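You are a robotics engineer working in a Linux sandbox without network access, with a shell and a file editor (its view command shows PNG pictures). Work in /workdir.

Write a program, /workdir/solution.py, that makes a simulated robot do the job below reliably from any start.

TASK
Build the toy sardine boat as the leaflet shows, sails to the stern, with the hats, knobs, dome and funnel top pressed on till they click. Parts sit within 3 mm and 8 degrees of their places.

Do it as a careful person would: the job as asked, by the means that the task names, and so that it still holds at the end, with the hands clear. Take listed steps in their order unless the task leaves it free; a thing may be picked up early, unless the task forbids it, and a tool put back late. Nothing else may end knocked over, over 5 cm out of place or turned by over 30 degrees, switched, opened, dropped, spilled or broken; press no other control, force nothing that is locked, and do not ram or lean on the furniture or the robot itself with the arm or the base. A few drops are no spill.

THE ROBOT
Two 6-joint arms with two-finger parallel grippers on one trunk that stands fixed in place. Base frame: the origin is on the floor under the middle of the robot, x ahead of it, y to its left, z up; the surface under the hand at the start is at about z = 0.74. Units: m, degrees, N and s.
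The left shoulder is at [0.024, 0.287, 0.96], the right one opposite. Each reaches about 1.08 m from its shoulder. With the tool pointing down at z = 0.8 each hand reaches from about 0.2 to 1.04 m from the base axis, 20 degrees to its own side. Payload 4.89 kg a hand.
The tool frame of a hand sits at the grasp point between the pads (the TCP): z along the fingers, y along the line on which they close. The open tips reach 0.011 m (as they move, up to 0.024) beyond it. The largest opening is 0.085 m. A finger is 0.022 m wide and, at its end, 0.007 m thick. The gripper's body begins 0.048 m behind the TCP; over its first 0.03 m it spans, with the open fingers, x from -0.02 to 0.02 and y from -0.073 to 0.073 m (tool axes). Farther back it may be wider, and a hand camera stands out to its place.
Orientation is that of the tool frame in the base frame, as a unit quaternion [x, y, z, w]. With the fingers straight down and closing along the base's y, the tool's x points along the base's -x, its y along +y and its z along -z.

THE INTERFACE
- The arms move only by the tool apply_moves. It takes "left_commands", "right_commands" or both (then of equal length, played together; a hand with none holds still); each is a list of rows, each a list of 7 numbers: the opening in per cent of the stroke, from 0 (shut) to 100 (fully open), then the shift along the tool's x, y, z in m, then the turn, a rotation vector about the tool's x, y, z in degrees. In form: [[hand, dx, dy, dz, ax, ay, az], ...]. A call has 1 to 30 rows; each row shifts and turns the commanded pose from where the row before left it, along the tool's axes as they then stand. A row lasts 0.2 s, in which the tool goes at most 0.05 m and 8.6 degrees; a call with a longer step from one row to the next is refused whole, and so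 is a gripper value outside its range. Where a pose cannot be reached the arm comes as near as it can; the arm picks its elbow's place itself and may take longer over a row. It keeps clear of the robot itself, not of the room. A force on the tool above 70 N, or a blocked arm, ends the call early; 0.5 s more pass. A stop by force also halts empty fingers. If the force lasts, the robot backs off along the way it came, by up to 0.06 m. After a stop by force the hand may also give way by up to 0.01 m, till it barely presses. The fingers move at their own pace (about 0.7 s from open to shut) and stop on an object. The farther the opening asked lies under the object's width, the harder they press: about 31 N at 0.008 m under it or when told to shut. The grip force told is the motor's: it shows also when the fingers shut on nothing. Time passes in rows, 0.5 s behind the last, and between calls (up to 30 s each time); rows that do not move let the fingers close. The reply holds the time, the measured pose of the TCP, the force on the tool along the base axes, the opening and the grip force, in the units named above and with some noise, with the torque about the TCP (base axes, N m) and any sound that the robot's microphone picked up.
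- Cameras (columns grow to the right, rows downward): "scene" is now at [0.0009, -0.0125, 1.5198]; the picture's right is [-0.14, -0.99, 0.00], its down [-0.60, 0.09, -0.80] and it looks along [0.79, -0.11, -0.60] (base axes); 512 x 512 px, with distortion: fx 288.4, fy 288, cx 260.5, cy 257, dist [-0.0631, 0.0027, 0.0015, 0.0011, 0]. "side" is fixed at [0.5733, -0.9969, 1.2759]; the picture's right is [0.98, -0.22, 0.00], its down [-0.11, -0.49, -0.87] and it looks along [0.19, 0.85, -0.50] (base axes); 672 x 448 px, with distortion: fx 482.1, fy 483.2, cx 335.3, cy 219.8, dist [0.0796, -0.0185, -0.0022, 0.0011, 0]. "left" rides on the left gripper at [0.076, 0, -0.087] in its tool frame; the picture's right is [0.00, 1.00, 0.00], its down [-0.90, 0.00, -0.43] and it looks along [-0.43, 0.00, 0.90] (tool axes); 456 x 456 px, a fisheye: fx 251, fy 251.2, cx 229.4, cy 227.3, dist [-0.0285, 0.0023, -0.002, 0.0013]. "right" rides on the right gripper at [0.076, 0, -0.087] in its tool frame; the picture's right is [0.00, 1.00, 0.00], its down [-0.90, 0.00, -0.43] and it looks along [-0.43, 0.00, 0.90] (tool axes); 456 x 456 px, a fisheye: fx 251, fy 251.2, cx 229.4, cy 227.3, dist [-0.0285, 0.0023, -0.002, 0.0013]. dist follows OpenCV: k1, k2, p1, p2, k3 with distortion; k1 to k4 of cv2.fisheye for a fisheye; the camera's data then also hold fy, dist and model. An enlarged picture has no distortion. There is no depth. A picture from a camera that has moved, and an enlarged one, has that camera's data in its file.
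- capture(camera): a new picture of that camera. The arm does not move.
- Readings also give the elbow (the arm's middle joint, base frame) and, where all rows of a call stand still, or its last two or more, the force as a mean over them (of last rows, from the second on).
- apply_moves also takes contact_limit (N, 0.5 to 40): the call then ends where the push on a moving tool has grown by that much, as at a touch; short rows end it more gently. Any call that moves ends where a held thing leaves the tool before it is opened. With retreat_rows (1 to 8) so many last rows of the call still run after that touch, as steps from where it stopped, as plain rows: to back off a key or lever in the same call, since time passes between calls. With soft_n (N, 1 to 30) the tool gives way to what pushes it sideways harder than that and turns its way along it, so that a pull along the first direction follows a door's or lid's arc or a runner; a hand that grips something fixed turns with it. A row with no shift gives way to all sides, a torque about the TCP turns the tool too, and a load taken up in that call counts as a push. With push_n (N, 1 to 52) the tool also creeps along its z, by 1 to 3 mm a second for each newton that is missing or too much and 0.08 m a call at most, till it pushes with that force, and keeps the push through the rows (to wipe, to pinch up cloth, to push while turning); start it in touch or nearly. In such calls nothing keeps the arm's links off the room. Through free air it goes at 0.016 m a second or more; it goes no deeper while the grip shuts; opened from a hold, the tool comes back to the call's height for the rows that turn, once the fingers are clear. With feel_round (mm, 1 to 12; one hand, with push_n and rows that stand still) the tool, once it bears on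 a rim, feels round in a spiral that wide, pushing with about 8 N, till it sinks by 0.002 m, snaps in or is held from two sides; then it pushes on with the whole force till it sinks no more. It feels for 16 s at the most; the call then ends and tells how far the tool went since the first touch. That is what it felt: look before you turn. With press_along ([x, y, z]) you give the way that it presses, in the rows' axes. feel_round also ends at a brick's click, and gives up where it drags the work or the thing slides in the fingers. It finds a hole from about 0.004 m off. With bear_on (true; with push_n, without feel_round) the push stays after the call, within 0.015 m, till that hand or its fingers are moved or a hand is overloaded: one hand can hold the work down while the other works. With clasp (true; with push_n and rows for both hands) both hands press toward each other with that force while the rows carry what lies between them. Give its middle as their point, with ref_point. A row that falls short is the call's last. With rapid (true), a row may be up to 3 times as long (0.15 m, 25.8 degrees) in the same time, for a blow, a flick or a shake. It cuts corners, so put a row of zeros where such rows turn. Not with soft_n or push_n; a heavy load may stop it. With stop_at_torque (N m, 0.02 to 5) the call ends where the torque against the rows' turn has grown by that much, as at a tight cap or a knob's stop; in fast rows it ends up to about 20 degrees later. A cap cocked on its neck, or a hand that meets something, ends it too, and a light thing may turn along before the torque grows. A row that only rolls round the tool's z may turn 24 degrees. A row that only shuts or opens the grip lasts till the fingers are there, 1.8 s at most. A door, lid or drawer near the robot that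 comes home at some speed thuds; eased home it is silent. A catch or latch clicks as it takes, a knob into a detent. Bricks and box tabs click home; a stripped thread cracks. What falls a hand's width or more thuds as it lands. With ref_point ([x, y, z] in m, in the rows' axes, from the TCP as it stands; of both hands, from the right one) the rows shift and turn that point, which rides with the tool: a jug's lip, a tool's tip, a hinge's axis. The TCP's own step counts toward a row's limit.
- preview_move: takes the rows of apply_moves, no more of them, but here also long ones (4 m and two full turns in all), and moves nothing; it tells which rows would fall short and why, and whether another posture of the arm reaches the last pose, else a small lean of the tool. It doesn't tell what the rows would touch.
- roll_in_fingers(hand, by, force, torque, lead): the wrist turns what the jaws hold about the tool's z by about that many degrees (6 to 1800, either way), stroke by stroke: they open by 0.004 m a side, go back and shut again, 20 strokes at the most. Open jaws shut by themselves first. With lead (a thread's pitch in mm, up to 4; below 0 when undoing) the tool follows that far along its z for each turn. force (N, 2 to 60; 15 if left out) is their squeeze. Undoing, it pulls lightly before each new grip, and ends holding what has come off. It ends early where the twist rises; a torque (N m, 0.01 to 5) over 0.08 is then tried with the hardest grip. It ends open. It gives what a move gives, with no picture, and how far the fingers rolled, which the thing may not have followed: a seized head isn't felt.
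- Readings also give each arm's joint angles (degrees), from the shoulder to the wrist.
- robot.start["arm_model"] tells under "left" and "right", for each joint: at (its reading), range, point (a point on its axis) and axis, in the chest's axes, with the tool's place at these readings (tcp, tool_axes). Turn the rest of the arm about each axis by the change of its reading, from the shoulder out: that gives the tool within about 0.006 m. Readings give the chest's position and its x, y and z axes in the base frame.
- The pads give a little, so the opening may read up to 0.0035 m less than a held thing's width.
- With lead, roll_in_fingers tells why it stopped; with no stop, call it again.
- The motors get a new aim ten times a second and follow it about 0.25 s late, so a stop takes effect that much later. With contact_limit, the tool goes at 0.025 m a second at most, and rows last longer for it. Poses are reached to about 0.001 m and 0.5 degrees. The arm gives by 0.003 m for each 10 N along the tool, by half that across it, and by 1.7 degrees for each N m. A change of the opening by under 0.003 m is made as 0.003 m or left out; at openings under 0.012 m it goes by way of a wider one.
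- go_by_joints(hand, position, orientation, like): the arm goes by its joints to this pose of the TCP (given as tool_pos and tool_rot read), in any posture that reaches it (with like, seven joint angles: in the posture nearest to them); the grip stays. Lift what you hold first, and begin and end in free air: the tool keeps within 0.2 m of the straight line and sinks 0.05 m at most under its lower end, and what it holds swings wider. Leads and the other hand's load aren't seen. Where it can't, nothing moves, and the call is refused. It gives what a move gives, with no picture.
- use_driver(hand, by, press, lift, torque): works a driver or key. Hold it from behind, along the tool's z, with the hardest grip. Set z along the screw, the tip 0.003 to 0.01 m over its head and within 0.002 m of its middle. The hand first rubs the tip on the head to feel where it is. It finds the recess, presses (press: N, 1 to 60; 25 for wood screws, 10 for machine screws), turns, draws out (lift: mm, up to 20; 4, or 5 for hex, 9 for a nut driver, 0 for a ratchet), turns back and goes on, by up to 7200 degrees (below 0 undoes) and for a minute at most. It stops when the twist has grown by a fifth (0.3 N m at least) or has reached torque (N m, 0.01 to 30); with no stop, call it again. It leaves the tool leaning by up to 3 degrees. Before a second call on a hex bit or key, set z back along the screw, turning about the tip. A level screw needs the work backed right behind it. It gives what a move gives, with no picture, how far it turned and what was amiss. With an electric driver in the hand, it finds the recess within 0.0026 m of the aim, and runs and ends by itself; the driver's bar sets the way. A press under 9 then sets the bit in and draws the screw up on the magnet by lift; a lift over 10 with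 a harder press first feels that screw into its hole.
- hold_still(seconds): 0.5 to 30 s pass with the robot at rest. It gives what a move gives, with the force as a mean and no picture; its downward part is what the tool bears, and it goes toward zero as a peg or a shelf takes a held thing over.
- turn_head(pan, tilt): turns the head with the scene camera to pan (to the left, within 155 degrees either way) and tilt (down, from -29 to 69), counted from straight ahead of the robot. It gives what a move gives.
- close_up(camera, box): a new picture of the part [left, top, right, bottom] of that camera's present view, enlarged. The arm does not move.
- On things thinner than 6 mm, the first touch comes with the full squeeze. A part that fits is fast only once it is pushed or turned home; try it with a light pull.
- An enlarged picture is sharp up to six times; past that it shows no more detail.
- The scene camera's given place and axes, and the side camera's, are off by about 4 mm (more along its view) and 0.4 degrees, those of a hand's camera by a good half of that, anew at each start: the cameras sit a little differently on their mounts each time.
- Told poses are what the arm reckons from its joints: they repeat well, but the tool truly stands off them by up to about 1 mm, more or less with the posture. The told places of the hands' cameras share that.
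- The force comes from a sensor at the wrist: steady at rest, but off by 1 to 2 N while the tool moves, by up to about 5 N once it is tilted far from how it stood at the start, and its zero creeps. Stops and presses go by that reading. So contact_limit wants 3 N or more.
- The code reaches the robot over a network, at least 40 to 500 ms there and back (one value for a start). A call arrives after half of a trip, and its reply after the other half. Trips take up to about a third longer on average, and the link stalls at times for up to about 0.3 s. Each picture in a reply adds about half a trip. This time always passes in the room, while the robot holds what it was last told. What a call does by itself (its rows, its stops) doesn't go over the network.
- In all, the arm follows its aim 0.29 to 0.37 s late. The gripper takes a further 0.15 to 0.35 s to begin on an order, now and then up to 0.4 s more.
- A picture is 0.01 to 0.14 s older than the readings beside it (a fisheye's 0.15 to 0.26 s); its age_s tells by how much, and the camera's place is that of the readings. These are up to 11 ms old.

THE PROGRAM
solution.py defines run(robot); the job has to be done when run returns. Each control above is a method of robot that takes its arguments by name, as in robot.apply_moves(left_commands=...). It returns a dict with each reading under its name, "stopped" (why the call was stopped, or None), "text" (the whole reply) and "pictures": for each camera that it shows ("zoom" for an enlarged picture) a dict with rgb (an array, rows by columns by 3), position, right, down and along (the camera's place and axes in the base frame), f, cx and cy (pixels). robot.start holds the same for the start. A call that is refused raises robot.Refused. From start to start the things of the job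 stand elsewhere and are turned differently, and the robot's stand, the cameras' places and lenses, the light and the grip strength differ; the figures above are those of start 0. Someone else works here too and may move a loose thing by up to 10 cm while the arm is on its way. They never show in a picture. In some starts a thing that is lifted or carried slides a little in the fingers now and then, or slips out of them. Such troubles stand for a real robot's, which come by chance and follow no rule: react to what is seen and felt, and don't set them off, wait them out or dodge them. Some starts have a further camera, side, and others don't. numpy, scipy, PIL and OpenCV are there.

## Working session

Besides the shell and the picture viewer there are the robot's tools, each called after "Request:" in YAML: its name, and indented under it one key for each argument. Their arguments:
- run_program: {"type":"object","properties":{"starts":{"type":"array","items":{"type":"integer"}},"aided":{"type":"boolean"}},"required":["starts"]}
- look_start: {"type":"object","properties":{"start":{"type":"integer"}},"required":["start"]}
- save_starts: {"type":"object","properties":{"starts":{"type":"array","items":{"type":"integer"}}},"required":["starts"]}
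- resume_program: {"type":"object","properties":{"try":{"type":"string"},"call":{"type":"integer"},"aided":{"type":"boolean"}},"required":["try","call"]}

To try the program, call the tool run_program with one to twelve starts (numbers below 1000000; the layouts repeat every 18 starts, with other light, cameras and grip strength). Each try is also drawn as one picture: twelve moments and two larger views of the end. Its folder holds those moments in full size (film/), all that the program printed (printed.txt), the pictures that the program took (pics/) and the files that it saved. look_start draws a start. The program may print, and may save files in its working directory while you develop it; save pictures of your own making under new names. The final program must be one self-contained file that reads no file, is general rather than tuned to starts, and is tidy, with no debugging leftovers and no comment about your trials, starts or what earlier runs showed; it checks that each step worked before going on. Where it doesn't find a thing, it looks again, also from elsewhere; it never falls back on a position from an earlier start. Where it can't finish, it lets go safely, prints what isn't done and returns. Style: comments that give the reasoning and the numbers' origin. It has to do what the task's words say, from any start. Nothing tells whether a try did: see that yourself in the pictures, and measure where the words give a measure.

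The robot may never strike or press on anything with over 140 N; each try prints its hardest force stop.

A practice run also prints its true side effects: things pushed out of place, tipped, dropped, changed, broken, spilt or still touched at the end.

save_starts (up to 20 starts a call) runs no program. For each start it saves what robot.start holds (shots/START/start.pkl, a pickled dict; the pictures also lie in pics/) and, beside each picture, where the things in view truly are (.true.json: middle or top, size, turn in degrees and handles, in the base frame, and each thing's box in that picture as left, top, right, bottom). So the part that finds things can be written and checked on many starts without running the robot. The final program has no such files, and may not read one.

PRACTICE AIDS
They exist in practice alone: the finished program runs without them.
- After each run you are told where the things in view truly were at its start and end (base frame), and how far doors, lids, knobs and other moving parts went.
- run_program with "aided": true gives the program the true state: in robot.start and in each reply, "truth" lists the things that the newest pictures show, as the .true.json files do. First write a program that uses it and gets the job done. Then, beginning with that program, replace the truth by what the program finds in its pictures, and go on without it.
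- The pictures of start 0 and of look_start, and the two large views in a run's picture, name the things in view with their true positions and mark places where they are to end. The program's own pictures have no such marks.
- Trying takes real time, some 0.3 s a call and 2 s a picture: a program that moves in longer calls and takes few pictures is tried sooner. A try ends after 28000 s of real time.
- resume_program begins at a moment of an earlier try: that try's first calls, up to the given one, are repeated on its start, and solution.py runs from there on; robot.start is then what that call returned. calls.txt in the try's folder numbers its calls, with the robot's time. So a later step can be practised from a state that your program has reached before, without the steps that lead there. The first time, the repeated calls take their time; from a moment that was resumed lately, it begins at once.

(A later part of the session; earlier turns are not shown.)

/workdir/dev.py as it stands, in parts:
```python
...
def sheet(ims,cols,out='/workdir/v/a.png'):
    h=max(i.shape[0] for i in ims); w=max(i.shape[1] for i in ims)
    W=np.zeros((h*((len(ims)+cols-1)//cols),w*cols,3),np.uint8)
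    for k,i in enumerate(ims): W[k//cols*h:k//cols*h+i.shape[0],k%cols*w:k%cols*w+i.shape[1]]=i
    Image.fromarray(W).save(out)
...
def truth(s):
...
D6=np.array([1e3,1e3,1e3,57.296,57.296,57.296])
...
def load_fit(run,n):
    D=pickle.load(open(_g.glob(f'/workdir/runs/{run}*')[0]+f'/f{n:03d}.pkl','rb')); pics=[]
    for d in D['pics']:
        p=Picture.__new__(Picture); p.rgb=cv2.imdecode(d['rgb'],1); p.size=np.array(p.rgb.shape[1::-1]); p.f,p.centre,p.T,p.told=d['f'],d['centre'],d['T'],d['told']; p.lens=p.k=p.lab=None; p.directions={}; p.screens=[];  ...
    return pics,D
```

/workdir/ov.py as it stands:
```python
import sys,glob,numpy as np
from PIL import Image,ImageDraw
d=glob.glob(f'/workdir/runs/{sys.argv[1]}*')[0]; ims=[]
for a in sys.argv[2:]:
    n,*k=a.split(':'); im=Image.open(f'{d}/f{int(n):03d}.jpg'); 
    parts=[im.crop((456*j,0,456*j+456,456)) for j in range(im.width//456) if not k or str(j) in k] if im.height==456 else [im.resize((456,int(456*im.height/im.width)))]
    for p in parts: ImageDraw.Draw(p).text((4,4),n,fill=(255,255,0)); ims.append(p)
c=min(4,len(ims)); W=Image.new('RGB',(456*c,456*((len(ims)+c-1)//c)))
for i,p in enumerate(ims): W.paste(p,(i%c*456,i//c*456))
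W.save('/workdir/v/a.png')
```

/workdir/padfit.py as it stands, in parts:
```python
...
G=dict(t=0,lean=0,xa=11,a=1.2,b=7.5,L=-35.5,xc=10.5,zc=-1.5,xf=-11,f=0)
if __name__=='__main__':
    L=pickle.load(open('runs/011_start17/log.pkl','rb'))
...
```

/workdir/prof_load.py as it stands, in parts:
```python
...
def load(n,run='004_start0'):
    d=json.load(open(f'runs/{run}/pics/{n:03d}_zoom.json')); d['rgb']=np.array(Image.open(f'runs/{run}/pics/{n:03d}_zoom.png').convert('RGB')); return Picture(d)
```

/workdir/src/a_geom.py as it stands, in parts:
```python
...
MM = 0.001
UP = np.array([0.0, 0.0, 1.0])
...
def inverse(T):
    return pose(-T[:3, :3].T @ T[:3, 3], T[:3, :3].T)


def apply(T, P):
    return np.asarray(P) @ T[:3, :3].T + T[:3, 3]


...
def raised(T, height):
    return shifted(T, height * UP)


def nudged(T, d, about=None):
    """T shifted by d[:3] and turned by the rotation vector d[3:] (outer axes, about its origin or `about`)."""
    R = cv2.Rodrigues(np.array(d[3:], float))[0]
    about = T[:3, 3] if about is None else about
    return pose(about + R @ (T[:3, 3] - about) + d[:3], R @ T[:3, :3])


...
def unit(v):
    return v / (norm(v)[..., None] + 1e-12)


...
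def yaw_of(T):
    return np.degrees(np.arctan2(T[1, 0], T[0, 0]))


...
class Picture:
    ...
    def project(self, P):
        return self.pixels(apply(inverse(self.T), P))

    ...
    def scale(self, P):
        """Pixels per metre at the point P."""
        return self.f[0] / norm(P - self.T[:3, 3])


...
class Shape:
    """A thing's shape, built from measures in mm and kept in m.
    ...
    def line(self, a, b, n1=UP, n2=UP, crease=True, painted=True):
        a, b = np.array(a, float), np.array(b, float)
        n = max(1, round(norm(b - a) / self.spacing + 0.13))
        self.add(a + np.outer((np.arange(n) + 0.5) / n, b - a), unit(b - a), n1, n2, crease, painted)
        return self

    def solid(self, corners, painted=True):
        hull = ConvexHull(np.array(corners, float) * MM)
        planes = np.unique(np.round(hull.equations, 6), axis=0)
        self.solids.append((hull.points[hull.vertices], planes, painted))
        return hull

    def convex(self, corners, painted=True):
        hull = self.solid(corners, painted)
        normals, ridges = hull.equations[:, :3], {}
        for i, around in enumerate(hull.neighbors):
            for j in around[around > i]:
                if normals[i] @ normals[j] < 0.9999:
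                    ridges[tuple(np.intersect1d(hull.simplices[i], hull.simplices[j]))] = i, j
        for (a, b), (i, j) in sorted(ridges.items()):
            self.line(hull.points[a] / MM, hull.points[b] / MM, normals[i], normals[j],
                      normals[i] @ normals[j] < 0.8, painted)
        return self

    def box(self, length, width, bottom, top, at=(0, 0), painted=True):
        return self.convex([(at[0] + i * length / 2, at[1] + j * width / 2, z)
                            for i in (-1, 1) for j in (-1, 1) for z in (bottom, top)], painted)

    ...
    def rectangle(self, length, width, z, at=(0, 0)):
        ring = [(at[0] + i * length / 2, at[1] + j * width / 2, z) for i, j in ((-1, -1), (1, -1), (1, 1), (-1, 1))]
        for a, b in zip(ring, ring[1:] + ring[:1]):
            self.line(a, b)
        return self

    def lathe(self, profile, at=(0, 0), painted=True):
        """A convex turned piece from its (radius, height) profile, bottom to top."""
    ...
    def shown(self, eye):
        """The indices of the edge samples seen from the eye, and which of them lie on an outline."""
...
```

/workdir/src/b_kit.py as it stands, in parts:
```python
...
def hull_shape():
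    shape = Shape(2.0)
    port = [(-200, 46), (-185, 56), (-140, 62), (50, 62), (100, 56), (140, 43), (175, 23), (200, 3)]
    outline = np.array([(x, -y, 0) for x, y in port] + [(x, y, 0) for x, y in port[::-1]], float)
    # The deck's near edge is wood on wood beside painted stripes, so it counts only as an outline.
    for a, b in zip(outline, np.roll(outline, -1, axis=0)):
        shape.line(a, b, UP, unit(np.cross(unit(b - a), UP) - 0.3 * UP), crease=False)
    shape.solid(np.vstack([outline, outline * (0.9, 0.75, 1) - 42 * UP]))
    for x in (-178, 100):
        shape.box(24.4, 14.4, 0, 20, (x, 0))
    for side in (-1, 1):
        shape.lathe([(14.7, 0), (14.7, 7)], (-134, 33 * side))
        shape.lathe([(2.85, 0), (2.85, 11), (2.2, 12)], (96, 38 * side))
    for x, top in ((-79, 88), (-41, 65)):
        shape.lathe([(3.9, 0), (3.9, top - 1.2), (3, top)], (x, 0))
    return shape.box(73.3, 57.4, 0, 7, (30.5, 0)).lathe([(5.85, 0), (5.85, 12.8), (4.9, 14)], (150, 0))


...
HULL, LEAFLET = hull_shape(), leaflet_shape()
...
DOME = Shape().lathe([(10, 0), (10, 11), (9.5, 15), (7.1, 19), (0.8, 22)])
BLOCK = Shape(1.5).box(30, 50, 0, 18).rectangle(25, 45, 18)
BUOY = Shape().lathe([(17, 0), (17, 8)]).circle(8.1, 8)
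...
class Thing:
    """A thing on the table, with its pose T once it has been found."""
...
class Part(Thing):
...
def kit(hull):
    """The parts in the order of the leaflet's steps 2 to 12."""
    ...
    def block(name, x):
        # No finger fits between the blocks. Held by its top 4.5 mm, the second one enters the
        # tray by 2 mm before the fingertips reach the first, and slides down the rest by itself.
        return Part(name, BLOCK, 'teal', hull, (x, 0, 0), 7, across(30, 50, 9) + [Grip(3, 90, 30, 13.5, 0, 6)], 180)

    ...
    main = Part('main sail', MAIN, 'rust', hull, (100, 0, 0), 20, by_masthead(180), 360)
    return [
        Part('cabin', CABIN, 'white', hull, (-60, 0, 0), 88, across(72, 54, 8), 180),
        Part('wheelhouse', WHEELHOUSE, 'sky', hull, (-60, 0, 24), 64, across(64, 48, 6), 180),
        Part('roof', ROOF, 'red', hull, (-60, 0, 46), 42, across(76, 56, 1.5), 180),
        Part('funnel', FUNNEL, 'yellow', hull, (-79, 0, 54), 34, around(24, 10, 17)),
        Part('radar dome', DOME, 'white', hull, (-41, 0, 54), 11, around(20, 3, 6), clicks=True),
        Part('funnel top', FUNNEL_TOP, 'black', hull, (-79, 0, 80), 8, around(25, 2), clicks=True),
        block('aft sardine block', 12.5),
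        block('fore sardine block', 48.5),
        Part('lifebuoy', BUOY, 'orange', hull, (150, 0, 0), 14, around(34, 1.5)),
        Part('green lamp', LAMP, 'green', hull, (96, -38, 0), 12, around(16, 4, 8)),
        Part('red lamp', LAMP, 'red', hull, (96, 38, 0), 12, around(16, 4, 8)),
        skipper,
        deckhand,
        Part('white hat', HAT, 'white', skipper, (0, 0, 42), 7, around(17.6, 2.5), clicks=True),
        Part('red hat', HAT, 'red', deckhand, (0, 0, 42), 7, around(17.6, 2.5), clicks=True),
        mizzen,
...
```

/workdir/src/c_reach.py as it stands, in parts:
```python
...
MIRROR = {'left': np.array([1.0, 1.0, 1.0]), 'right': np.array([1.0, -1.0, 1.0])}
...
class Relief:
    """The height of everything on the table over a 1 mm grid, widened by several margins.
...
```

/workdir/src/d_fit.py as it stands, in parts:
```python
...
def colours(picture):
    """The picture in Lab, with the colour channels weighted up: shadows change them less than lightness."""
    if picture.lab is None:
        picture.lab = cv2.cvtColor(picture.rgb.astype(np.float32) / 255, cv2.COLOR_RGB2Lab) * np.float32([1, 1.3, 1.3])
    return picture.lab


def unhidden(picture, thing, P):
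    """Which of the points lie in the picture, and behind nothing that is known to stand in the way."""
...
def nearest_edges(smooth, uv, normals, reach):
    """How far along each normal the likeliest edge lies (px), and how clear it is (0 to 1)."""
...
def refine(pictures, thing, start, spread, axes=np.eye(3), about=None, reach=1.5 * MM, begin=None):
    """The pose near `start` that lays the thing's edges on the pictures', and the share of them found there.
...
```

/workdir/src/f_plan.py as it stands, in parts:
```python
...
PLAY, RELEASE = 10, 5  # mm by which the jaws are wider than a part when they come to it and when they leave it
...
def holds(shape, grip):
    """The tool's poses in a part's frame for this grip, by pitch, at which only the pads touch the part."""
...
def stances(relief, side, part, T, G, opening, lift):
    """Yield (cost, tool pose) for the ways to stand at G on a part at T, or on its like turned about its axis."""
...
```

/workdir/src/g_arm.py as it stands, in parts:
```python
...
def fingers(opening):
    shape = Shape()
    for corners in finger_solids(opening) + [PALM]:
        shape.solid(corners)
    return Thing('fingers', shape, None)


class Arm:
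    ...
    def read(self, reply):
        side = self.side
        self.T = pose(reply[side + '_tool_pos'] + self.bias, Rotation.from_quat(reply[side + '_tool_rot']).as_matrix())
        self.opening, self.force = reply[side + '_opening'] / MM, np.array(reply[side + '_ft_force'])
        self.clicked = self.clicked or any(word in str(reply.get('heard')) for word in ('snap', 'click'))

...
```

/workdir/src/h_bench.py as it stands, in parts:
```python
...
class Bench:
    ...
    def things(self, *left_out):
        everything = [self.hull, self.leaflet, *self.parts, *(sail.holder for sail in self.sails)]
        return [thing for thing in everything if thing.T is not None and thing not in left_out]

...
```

View /workdir/v/a.png

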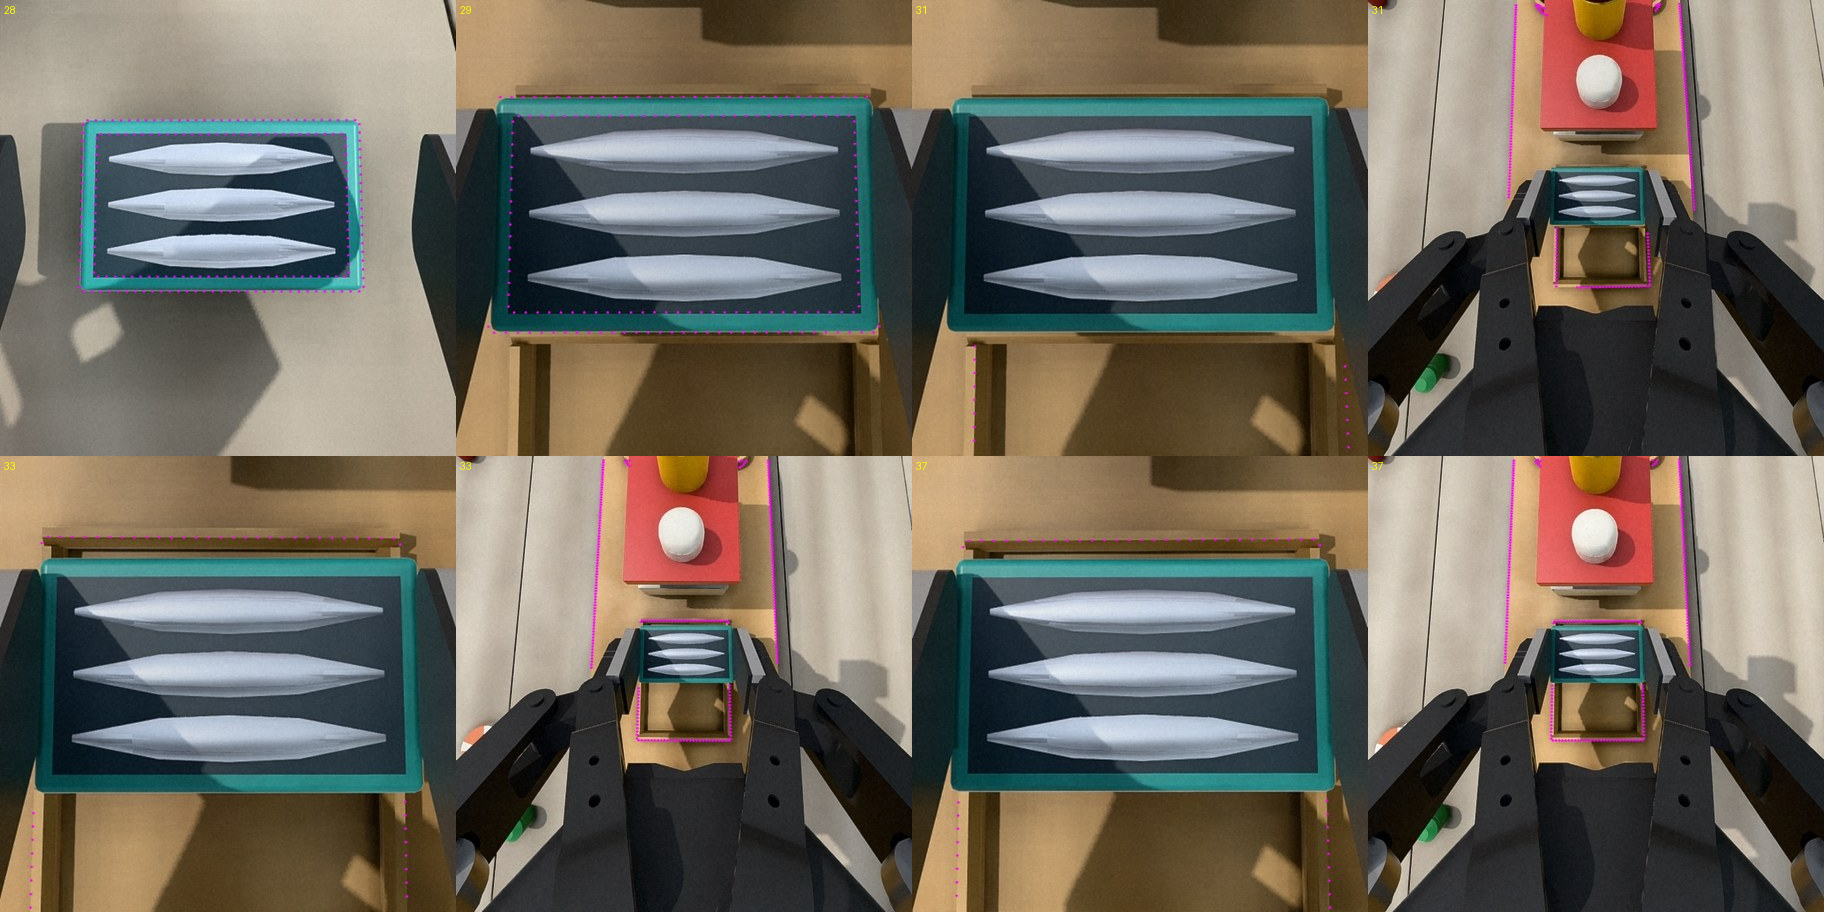

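```bash
cd /workdir && cat > rect.py <<'E'
exec(open('dev.py').read())
def ortho(pic,T,z,x0,x1,y0,y1,k=8):
    xs=np.arange(x0,x1,1/k); ys=np.arange(y1,y0,-1/k)
    G=np.stack(np.meshgrid(xs,ys),-1); P=np.dstack([G,np.full(G.shape[:2],z)])*MM
    im=cv2.remap(pic.rgb,pic.project(apply(T,P)).astype(np.float32),None,cv2.INTER_CUBIC)
    for x in range(int(x0//10*10+10),x1,10): cv2.line(im,(int((x-x0)*k),0),(int((x-x0)*k),12),(255,0,255)); cv2.putText(im,str(x),(int((x-x0)*k)+2,24),0,0.4,(255,0,255))
    for y in range(int(y0//10*10+10),y1,10): cv2.line(im,(0,int((y1-y)*k)),(12,int((y1-y)*k)),(255,0,255)); cv2.putText(im,str(y),(14,int((y1-y)*k)),0,0.4,(255,0,255))
    return im
if __name__=='__main__':
    ims=[]
    for a in sys.argv[2:]:
        r,n,j=a.split(':'); pics,D=load_fit(r,int(n)); ims.append(ortho(pics[int(j)],D['T'],float(sys.argv[1]),-15,75,-36,36,7))
    sheet(ims,3)
E
python3 rect.py 7 017_start6:33:0 017_start6:33:1 017_start6:2:1 017_start13:30:1 017_start13:22:1 017_start13:6:1
```

```text
(no output)
```

View /workdir/v/a.png

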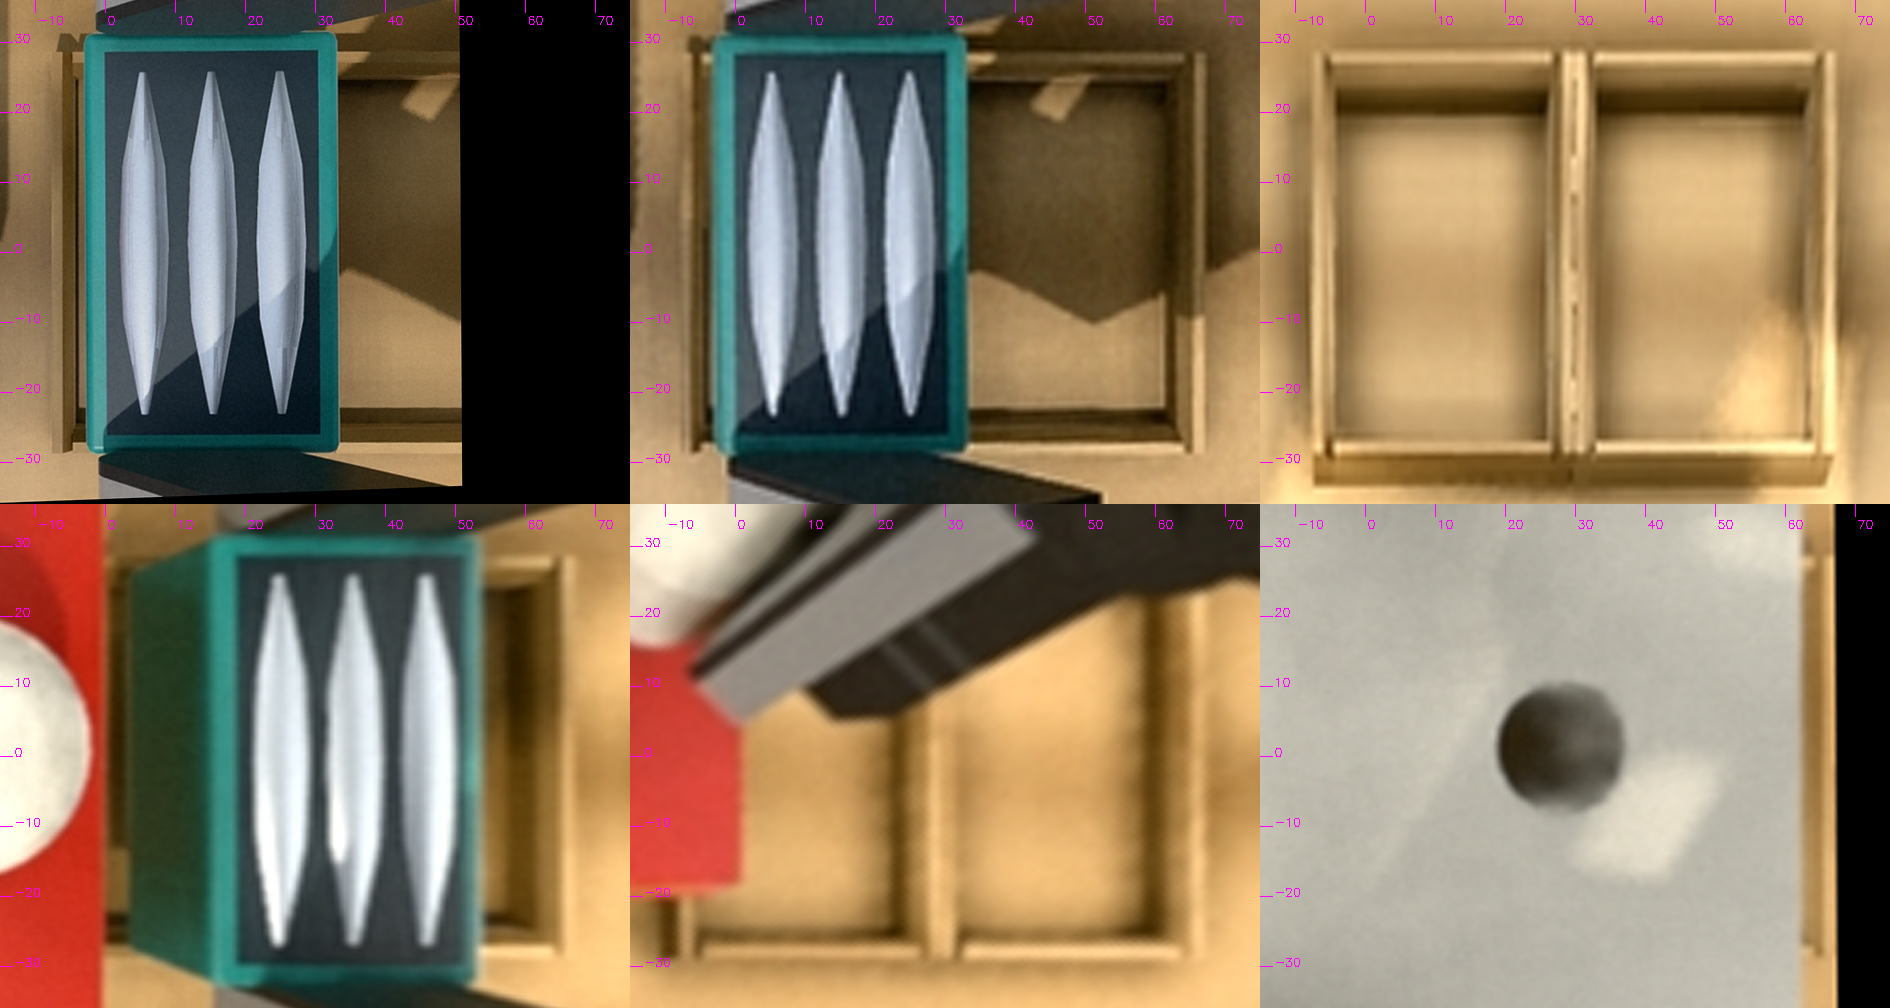

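```bash
cd /workdir && ls *.py && python3 - <<'E'
import pickle
S=pickle.load(open('shots/0/start.pkl','rb'))
for j in S['arm_model']['left']['joints'] if 'joints' in S['arm_model']['left'] else [S['arm_model']['left']]: print(j)
E
cat > dims.py <<'E'
exec(open('dev.py').read())
def fitdims(make,p0,data,spread,iters=4,prior=1.0):
    """joint fit of measures p and one pose per picture set"""
    p=np.array(p0,float); Ts=[T for _,T in data]
    for it in range(iters):
        th=Thing('x',make(*p),None); A=np.zeros((len(p),len(p))); b=np.zeros(len(p)); sup=[]
        alts=[make(*(p+0.01*e)) for e in np.eye(len(p))]
        for k,(pics,_) in enumerate(data):
            Ts[k],s=refine(pics,th,Ts[k],spread,reach=1*MM); sup.append(s); T=Ts[k]; J=[];r=[];W=[]
            for pic in pics:
                idx,_=th.shape.shown(apply(inverse(T),pic.T[:3,3])); E=th.shape.edges[idx]; ok=unhidden(pic,th,apply(T,E[:,:3])); idx=idx[ok]; E=E[ok]
                if len(E)<12: continue
                uv=pic.project(apply(T,E[:,:3])); n=unit(pic.project(apply(T,E[:,:3]+.1*MM*E[:,3:6]))-uv)[:,::-1]*(-1,1); sc=pic.scale(apply(T,E[:,:3].mean(0)))*MM
                off,cl=nearest_edges(cv2.GaussianBlur(colours(pic),(0,0),.9),uv,n,max(2,0.8*sc))
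                cols=[]
                for a in alts:
                    Q=a.edges[:,:3]; from scipy.spatial import cKDTree; near=cKDTree(np.c_[Q,a.edges[:,6:12]*1e-3]).query(np.c_[E[:,:3],E[:,6:12]*1e-3])[1]
                    cols.append(np.sum((pic.project(apply(T,Q[near]))-uv)*n,1)/0.01)
                cols+=[np.sum((pic.project(apply(nudged(T,e*1e-3/D6),E[:,:3]))-uv)*n,1)/1e-3 for e in np.eye(6)]
                J.append(np.column_stack(cols)); r.append(off); W.append(cl/(1+(off/max(1,.3*sc))**2)*(np.abs(J[-1][:,:len(p)]).max(1)<3*sc)/max(.4,.1*sc)**2*min(1,60/len(E)))
            if not J: continue
            J,r,W=np.vstack(J),np.concatenate(r),np.concatenate(W); H=J.T@(J*W[:,None]); g=J.T@(W*r); m=len(p); H[m:,m:]+=np.diag(1/np.array(spread)**2)
            K=H[:m,m:]@np.linalg.inv(H[m:,m:]); A+=H[:m,:m]-K@H[m:,:m]; b+=g[:m]-K@g[m:]
        C=np.linalg.inv(A+np.eye(len(p))/prior**2); p=p+C@b; print(p,np.sqrt(np.diag(C)),np.mean(sup).round(3))
    return p
def sets(run,name):
    out=[]; hull=Thing('hull',HULL,'wood',360); by={t.name:t for p in kit(hull) for t in (p,p.holder) if t}
    for l in open(_g.glob(f'runs/{run}*')[0]+'/log.txt'):
        if f' {name} s=' in l and float(l.split('s=')[1][:4])>.6:
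            pics,D=load_fit(run,int(l.split()[-1][1:]))
            for p in pics: p.screens=[(by[n],T) for n,T in p.named if n in by and name not in n]; p.fing=[T for n,T in p.named if n=='fingers']
            out.append((pics,D['T']))
    return out
E
cat > t1.py <<'E'
exec(open('dims.py').read())
data=sum((sets(r,'sardine block') for r in('017_start13','017_start6')),[])
for pics,_ in data:
    for p in pics: p.screens+=[(fingers(50),T) for T in p.fing]
fitdims(lambda L,W,H,l,w:Shape(1.5).box(L,W,0,H).rectangle(l,w,H),(30,50,18,25,45),data,(1,1,1,.5,.5,1))
E
python3 t1.py; python3 ov.py 017_start13 28 29:0 31 32 33:0 35 30:1 34:1
```

```text
ba.py
dev.py
feas.py
feas2.py
fitdev.py
gba.py
hb.py
hb2.py
hullfit.py
kin0.py
lib0.py
lib1.py
lib2.py
mont.py
ov.py
padfit.py
prof.py
prof_load.py
rect.py
solution.py
summ.py
survey_lib.py
t1.py
t2.py
t3.py
{'at': [15.11, 11.67, 0.0, 88.5, 100.18, 89.98, 15.09], 'range': [[-170.0, 170.0], [-95.0, 112.0], [0.0, 0.0], [2.0, 164.0], [-66.0, 273.0], [-170.0, 170.0], [-175.0, 175.0]], 'point': [[0.06, 0.42, 0.0], [0.024, 0.2868, 0.0], [0.024, 0.2868, 0.0], [0.1412, 0.3908, 0.4162], [0.5137, 0.2902, 0.347], [0.4806, 0.1676, 0.347], [0.5771, 0.1415, 0.247]], 'axis': [[0.0, 0.0, -1.0], [0.2608, 0.9654, 0.0], [0.0, 0.0, 0.0], [0.2608, 0.9654, 0.0], [-0.2608, -0.9654, 0.0], [0.9654, -0.2608, 0.0003], [-0.0002, 0.0004, 1.0]], 'slides': [False, False, False, False, False, False, False], 'tcp': [0.5771, 0.1414, 0.105], 'tool_axes': [[-1.0, 0.0004, -0.0002], [0.0004, 1.0, -0.0004], [0.0002, -0.0004, -1.0]]}
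[29.95 49.75 18.04 25.1  45.22] [0.06 0.1  0.09 0.05 0.09] 0.852
[29.89 49.63 18.15 25.12 45.21] [0.06 0.1  0.08 0.05 0.09] 0.868
[29.86 49.58 18.21 25.12 45.19] [0.06 0.1  0.08 0.05 0.09] 0.859
[29.84 49.55 18.26 25.11 45.17] [0.06 0.1  0.08 0.05 0.09] 0.861
```

View /workdir/v/a.png

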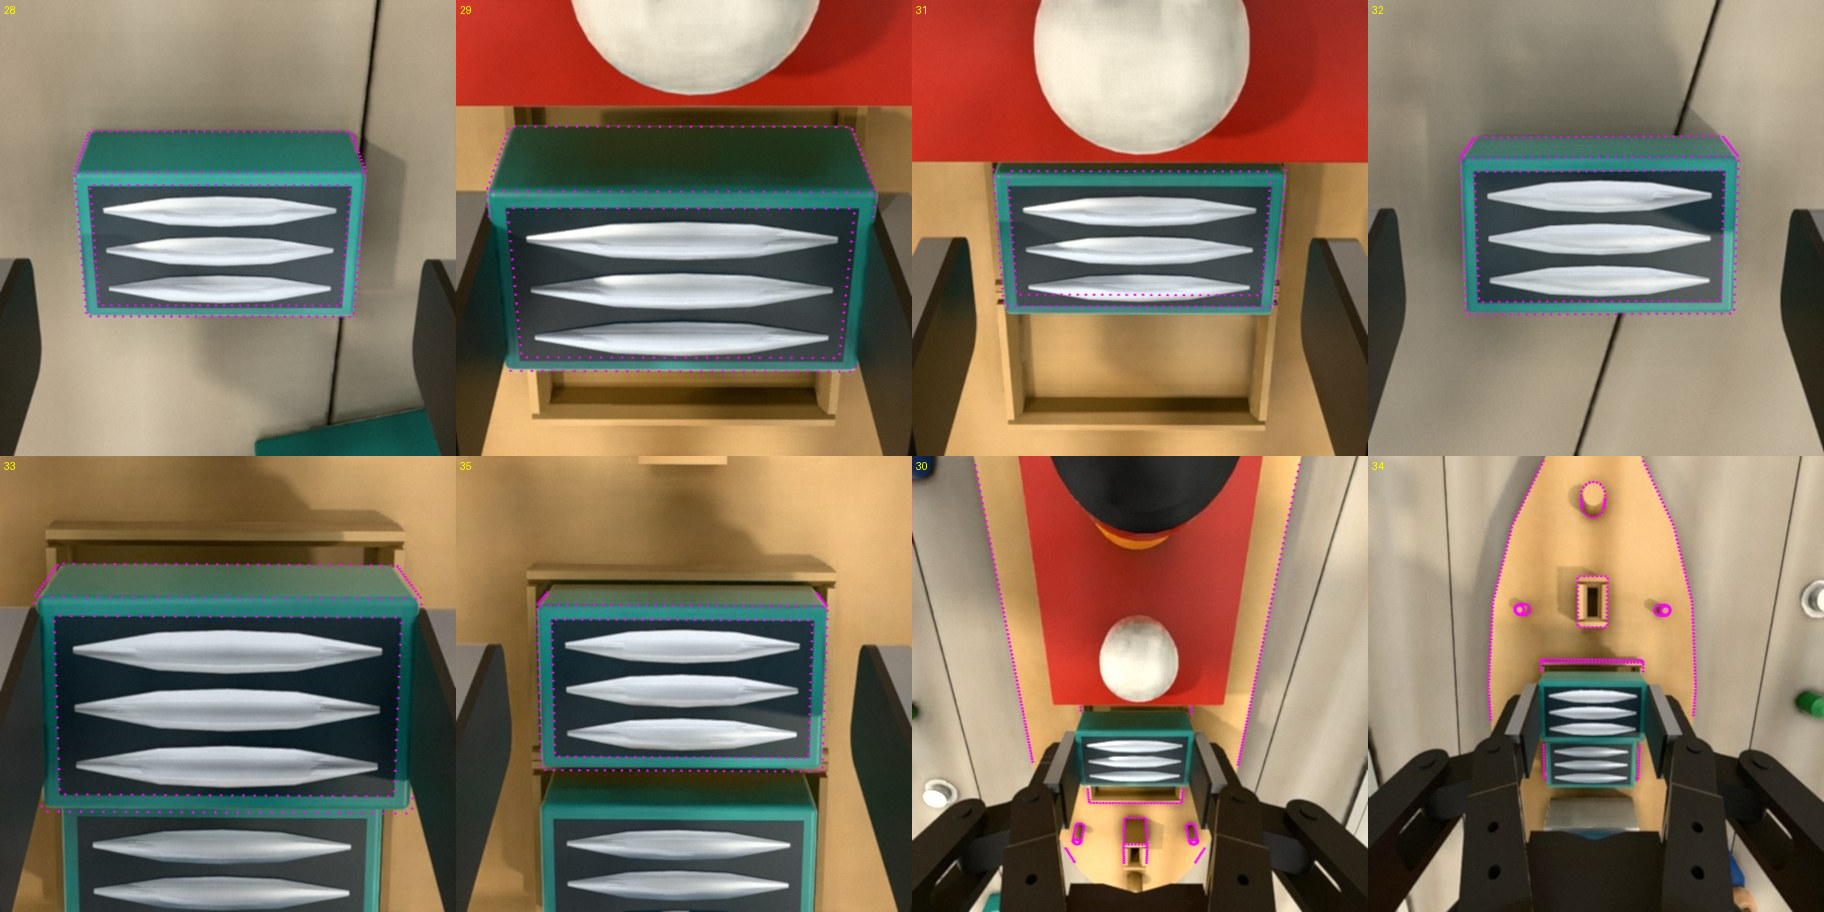

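```bash
cd /workdir && python3 - <<'E'
import re
s=open('src/a_geom.py').read()
s=s.replace("def convex(self, corners, painted=True):","def convex(self, corners, painted=True, creases=True):")
s=s.replace("normals[i] @ normals[j] < 0.8, painted)","creases and normals[i] @ normals[j] < 0.8, painted)")
open('src/a_geom.py','w').write(s)
E
cat > t1.py <<'E'
exec(open('dims.py').read())
data=sum((sets(r,'sardine block') for r in('017_start13','017_start6')),[])
for pics,_ in data:
    for p in pics: p.screens+=[(fingers(50),T) for T in p.fing]
def blk(b,H,h,l,w):
    pts=[(i*(15-b*(k!=0)),j*(25-b*(k!=1)),H/2+m*(H/2-b*(k!=2))) for k in range(3) for i in(-1,1) for j in(-1,1) for m in(-1,1)]
    return Shape(1.5).convex(pts,creases=False).rectangle(l,w,h)
fitdims(blk,(.7,18,18.2,25,45),[d for i,d in enumerate(data) if i!=2],(1,1,1,.5,.5,1))
data=sum((sets(r,'boat') for r in('017_start13','017_start6')),[])
for pics,_ in data:
    for p in pics: p.screens+=[(fingers(o),T) for T in p.fing for o in (20,50)]
def hull(L,W,H,cx,sl,sw,sh,cr,ch,ph,bh):
    shape = Shape(2.0)
    port = [(-200, 46), (-185, 56), (-140, 62), (50, 62), (100, 56), (140, 43), (175, 23), (200, 3)]
    outline = np.array([(x, -y, 0) for x, y in port] + [(x, y, 0) for x, y in port[::-1]], float)
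    for a, b in zip(outline, np.roll(outline, -1, axis=0)):
        shape.line(a, b, UP, unit(np.cross(unit(b - a), UP) - 0.3 * UP), crease=False)
    shape.solid(np.vstack([outline, outline * (0.9, 0.75, 1) - 42 * UP]))
    for x in (-178, 100):
        shape.box(sl, sw, 0, sh, (x, 0))
    for side in (-1, 1):
        shape.lathe([(cr, 0), (cr, ch)], (-134, 33 * side))
        shape.lathe([(2.85, 0), (2.85, ph-1), (2.2, ph)], (96, 38 * side))
    for x, top in ((-79, 88), (-41, 65)):
        shape.lathe([(3.9, 0), (3.9, top - 1.2), (3, top)], (x, 0))
    return shape.box(L, W, 0, H, (cx, 0)).lathe([(5.85, 0), (5.85, bh-1.2), (4.9, bh)], (150, 0))
fitdims(hull,(73.6,57.4,8,30,24.4,14.4,20,14.7,7,12,14),data,(1,1,1,.3,.3,.5),3)
E
time python3 t1.py
```

```text
[ 0.82 18.87 19.02 25.05 45.06] [0.04 0.08 0.08 0.02 0.03] 0.962
[ 0.83 19.07 19.19 25.06 45.08] [0.03 0.08 0.07 0.02 0.03] 0.979
[ 0.83 19.11 19.24 25.06 45.08] [0.03 0.08 0.07 0.02 0.03] 0.972
[ 0.83 19.13 19.26 25.06 45.09] [0.03 0.08 0.07 0.02 0.03] 0.973
[73.82 57.18  7.5  29.99 24.46 14.47 19.98 14.74  7.32 12.15 13.75] [0.07 0.05 0.07 0.04 0.05 0.03 0.07 0.01 0.05 0.09 0.37] 0.679
[74.11 57.21  7.21 29.94 24.47 14.48 19.97 14.76  7.42 12.24 13.52] [0.07 0.05 0.06 0.04 0.05 0.03 0.07 0.01 0.05 0.09 0.36] 0.683
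[74.42 57.24  7.09 29.83 24.47 14.48 19.96 14.77  7.45 12.26 13.43] [0.06 0.05 0.06 0.04 0.05 0.03 0.07 0.01 0.05 0.09 0.35] 0.684
real	0m16.398s
user	0m16.376s
sys	0m0.260s
```

```bash
cd /workdir && python3 - <<'E'
s=open('src/b_kit.py').read()
s=s.replace("shape.lathe([(14.7, 0), (14.7, 7)], (-134, 33 * side))","shape.lathe([(14.7, 0), (14.7, 7.5)], (-134, 33 * side))")
s=s.replace("""    return shape.box(73.3, 57.4, 0, 7, (30.5, 0)).lathe([(5.85, 0), (5.85, 12.8), (4.9, 14)], (150, 0))
""","""    for x in (11.5, 48.5):
        shape.rectangle(34.2, 54.2, 7, (x, 0))  # where the tray's walls begin to slope into a cell
    return shape.box(74.2, 57.2, 0, 7, (30, 0)).lathe([(5.85, 0), (5.85, 12.8), (4.9, 14)], (150, 0))


def block_shape():
    # Its edges are rounded: they show only as outlines, like those of a 0.8 mm bevel.
    corners = [signs * (np.array([15, 25, 9.55]) - 0.8 * (1 - face)) + 9.55 * UP
               for face in np.eye(3) for signs in itertools.product((-1, 1), repeat=3)]
    return Shape(1.5).convex(corners, creases=False).rectangle(25, 45, 19.2)
""")
s=s.replace("BLOCK = Shape(1.5).box(30, 50, 0, 18).rectangle(25, 45, 18)","BLOCK = block_shape()")
s=s.replace("block('aft sardine block', 12.5)","block('aft sardine block', 11.5)")
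open('src/b_kit.py','w').write(s)
E
cat > t2.py <<'E'
exec(open('dev.py').read())
import copy
for s in range(18):
    hull,parts=truth(s); by={p.name:p for p in parts}
    out=[]
    for name in ('aft sardine block','fore sardine block'):
        part=by[name]; things=[hull]
        for p in parts[:parts.index(part)]: q=copy.copy(p); q.T=hull.T@p.place.seat; things.append(q)
        things+=[p for p in parts[parts.index(part)+1:] if p.T is not None and p.shape is not BLOCK]+[p.holder for p in parts if p.holder]
        rel=Relief(things); ok=[]
        for grip in part.grips:
            for pitch,G in holds(part.shape,grip).items():
                for side in MIRROR:
                    r=next(stances(rel,side,part,raised(hull.T@part.place.seat,grip.drop*MM),G,grip.width+RELEASE,.017),None)
                    if r: ok.append((round(r[0]+grip.cost+abs(pitch)/18+max(0,pitch-30)/20,1),f'{side[0]}{grip.heading}{"d" if grip.drop else "o" if grip.offset else ""}:{pitch}'))
        out.append(' '.join(f'{b}={a}' for a,b in sorted(ok)[:4]))
    print(s,hull.T[:2,3],round(yaw_of(hull.T)),' | '.join(out))
E
python3 t2.py
```

```text
0 [ 0.86 -0.11] 82 r0:0=0.5 r0o:0=0.7 r0:-15=1.5 r0:15=1.7 | r0:0=0.3 r0o:0=0.9 r0:-15=1.1 r0o:-15=1.5
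1 [ 0.93 -0.09] -83 r0:-25=2.1 r0:25=2.1 r0o:15=2.4 r0:-35=2.5 | r0:-15=1.6 r0:15=1.6 r0:-25=1.9 r0:25=2.0
2 [0.91 0.23] 92 l0:0=0.5 l0o:0=0.6 l0:-15=1.0 l0:15=1.0 | l0:0=0.2 l0o:0=0.6 l0:-15=1.0 l0:15=1.0
3 [0.89 0.03] -89 r0:15=1.7 r0:25=1.7 r0:-15=1.8 r0:-25=1.8 | r0:15=1.2 r0:-15=1.3 r0o:15=1.6 r0:25=1.9
4 [ 0.87 -0.05] -92 r0:0=0.6 r0o:0=0.7 r0:15=1.0 r0:-15=1.1 | r0:0=0.2 r0o:0=0.6 r0:15=1.0 r0:-15=1.1
5 [0.93 0.04] -94  | r0:-35=2.5 r0:35=2.6 r0o:25=2.8 r0o:-35=2.9
6 [0.89 0.07] -91 l0:0=1.2 l0o:0=1.5 l0:-15=2.4 r0:-35=2.5 | l0:-15=1.3 l0o:-15=1.8 l0:-25=2.0 r0:25=2.1
7 [0.95 0.14] 93 l0:-15=1.6 l0:15=1.6 l0:-25=1.8 l0:25=1.8 | l0:-15=1.3 l0:15=1.3 l0o:15=1.7 l0:-25=2.0
8 [0.9  0.12] -94 l0:0=0.8 l0o:0=0.9 l0:-15=2.3 l0o:-15=2.7 | l0:0=1.0 l0:-15=1.2 l0o:-15=1.6 l0o:0=1.6
9 [0.91 0.07] -73 l0o:-15=2.9 l0:-15=5.3 | l0:-25=2.1 l0o:-25=2.6
10 [ 0.94 -0.  ] -90  | r0:-35=2.9 r0:35=3.1 r0o:-35=3.3 r0o:35=3.4
11 [0.92 0.14] 78 l0:0=1.0 l0o:0=1.1 l0:-15=1.3 l0:15=1.4 | l0:0=0.6 l0o:0=1.0 l0:-15=1.3 l0:15=1.4
12 [ 0.98 -0.01] -93  | 
13 [0.88 0.08] -88 l0:0=0.6 l0o:0=0.9 r0:25=1.9 r0:-25=2.0 | l0:0=0.8 l0:-15=1.2 l0o:0=1.4 r0:15=1.5
14 [ 0.88 -0.05] -84 r0:0=0.7 r0o:0=0.7 r0:-15=1.1 r0:15=1.1 | r0:0=0.3 r0o:0=0.7 r0:15=1.0 r0:-15=1.1
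15 [0.9  0.03] -81 r0:-35=2.8 l0o:-15=3.0 r0:35=3.0 r0o:-35=3.2 | l0:-25=2.2 r0:-25=2.3 r0:25=2.3 r0:-35=2.5
16 [0.88 0.05] -91 l0:0=1.3 l0o:0=1.5 r0:25=1.7 r0:-25=1.8 | r0:15=1.2 r0:-15=1.3 l0:-15=1.4 r0o:15=1.6
17 [0.85 0.05] 83 l0:0=0.5 l0o:0=0.6 l0:15=1.0 l0:-15=1.1 | l0:0=0.2 l0o:0=0.6 l0:-15=1.0 l0:15=1.0
```

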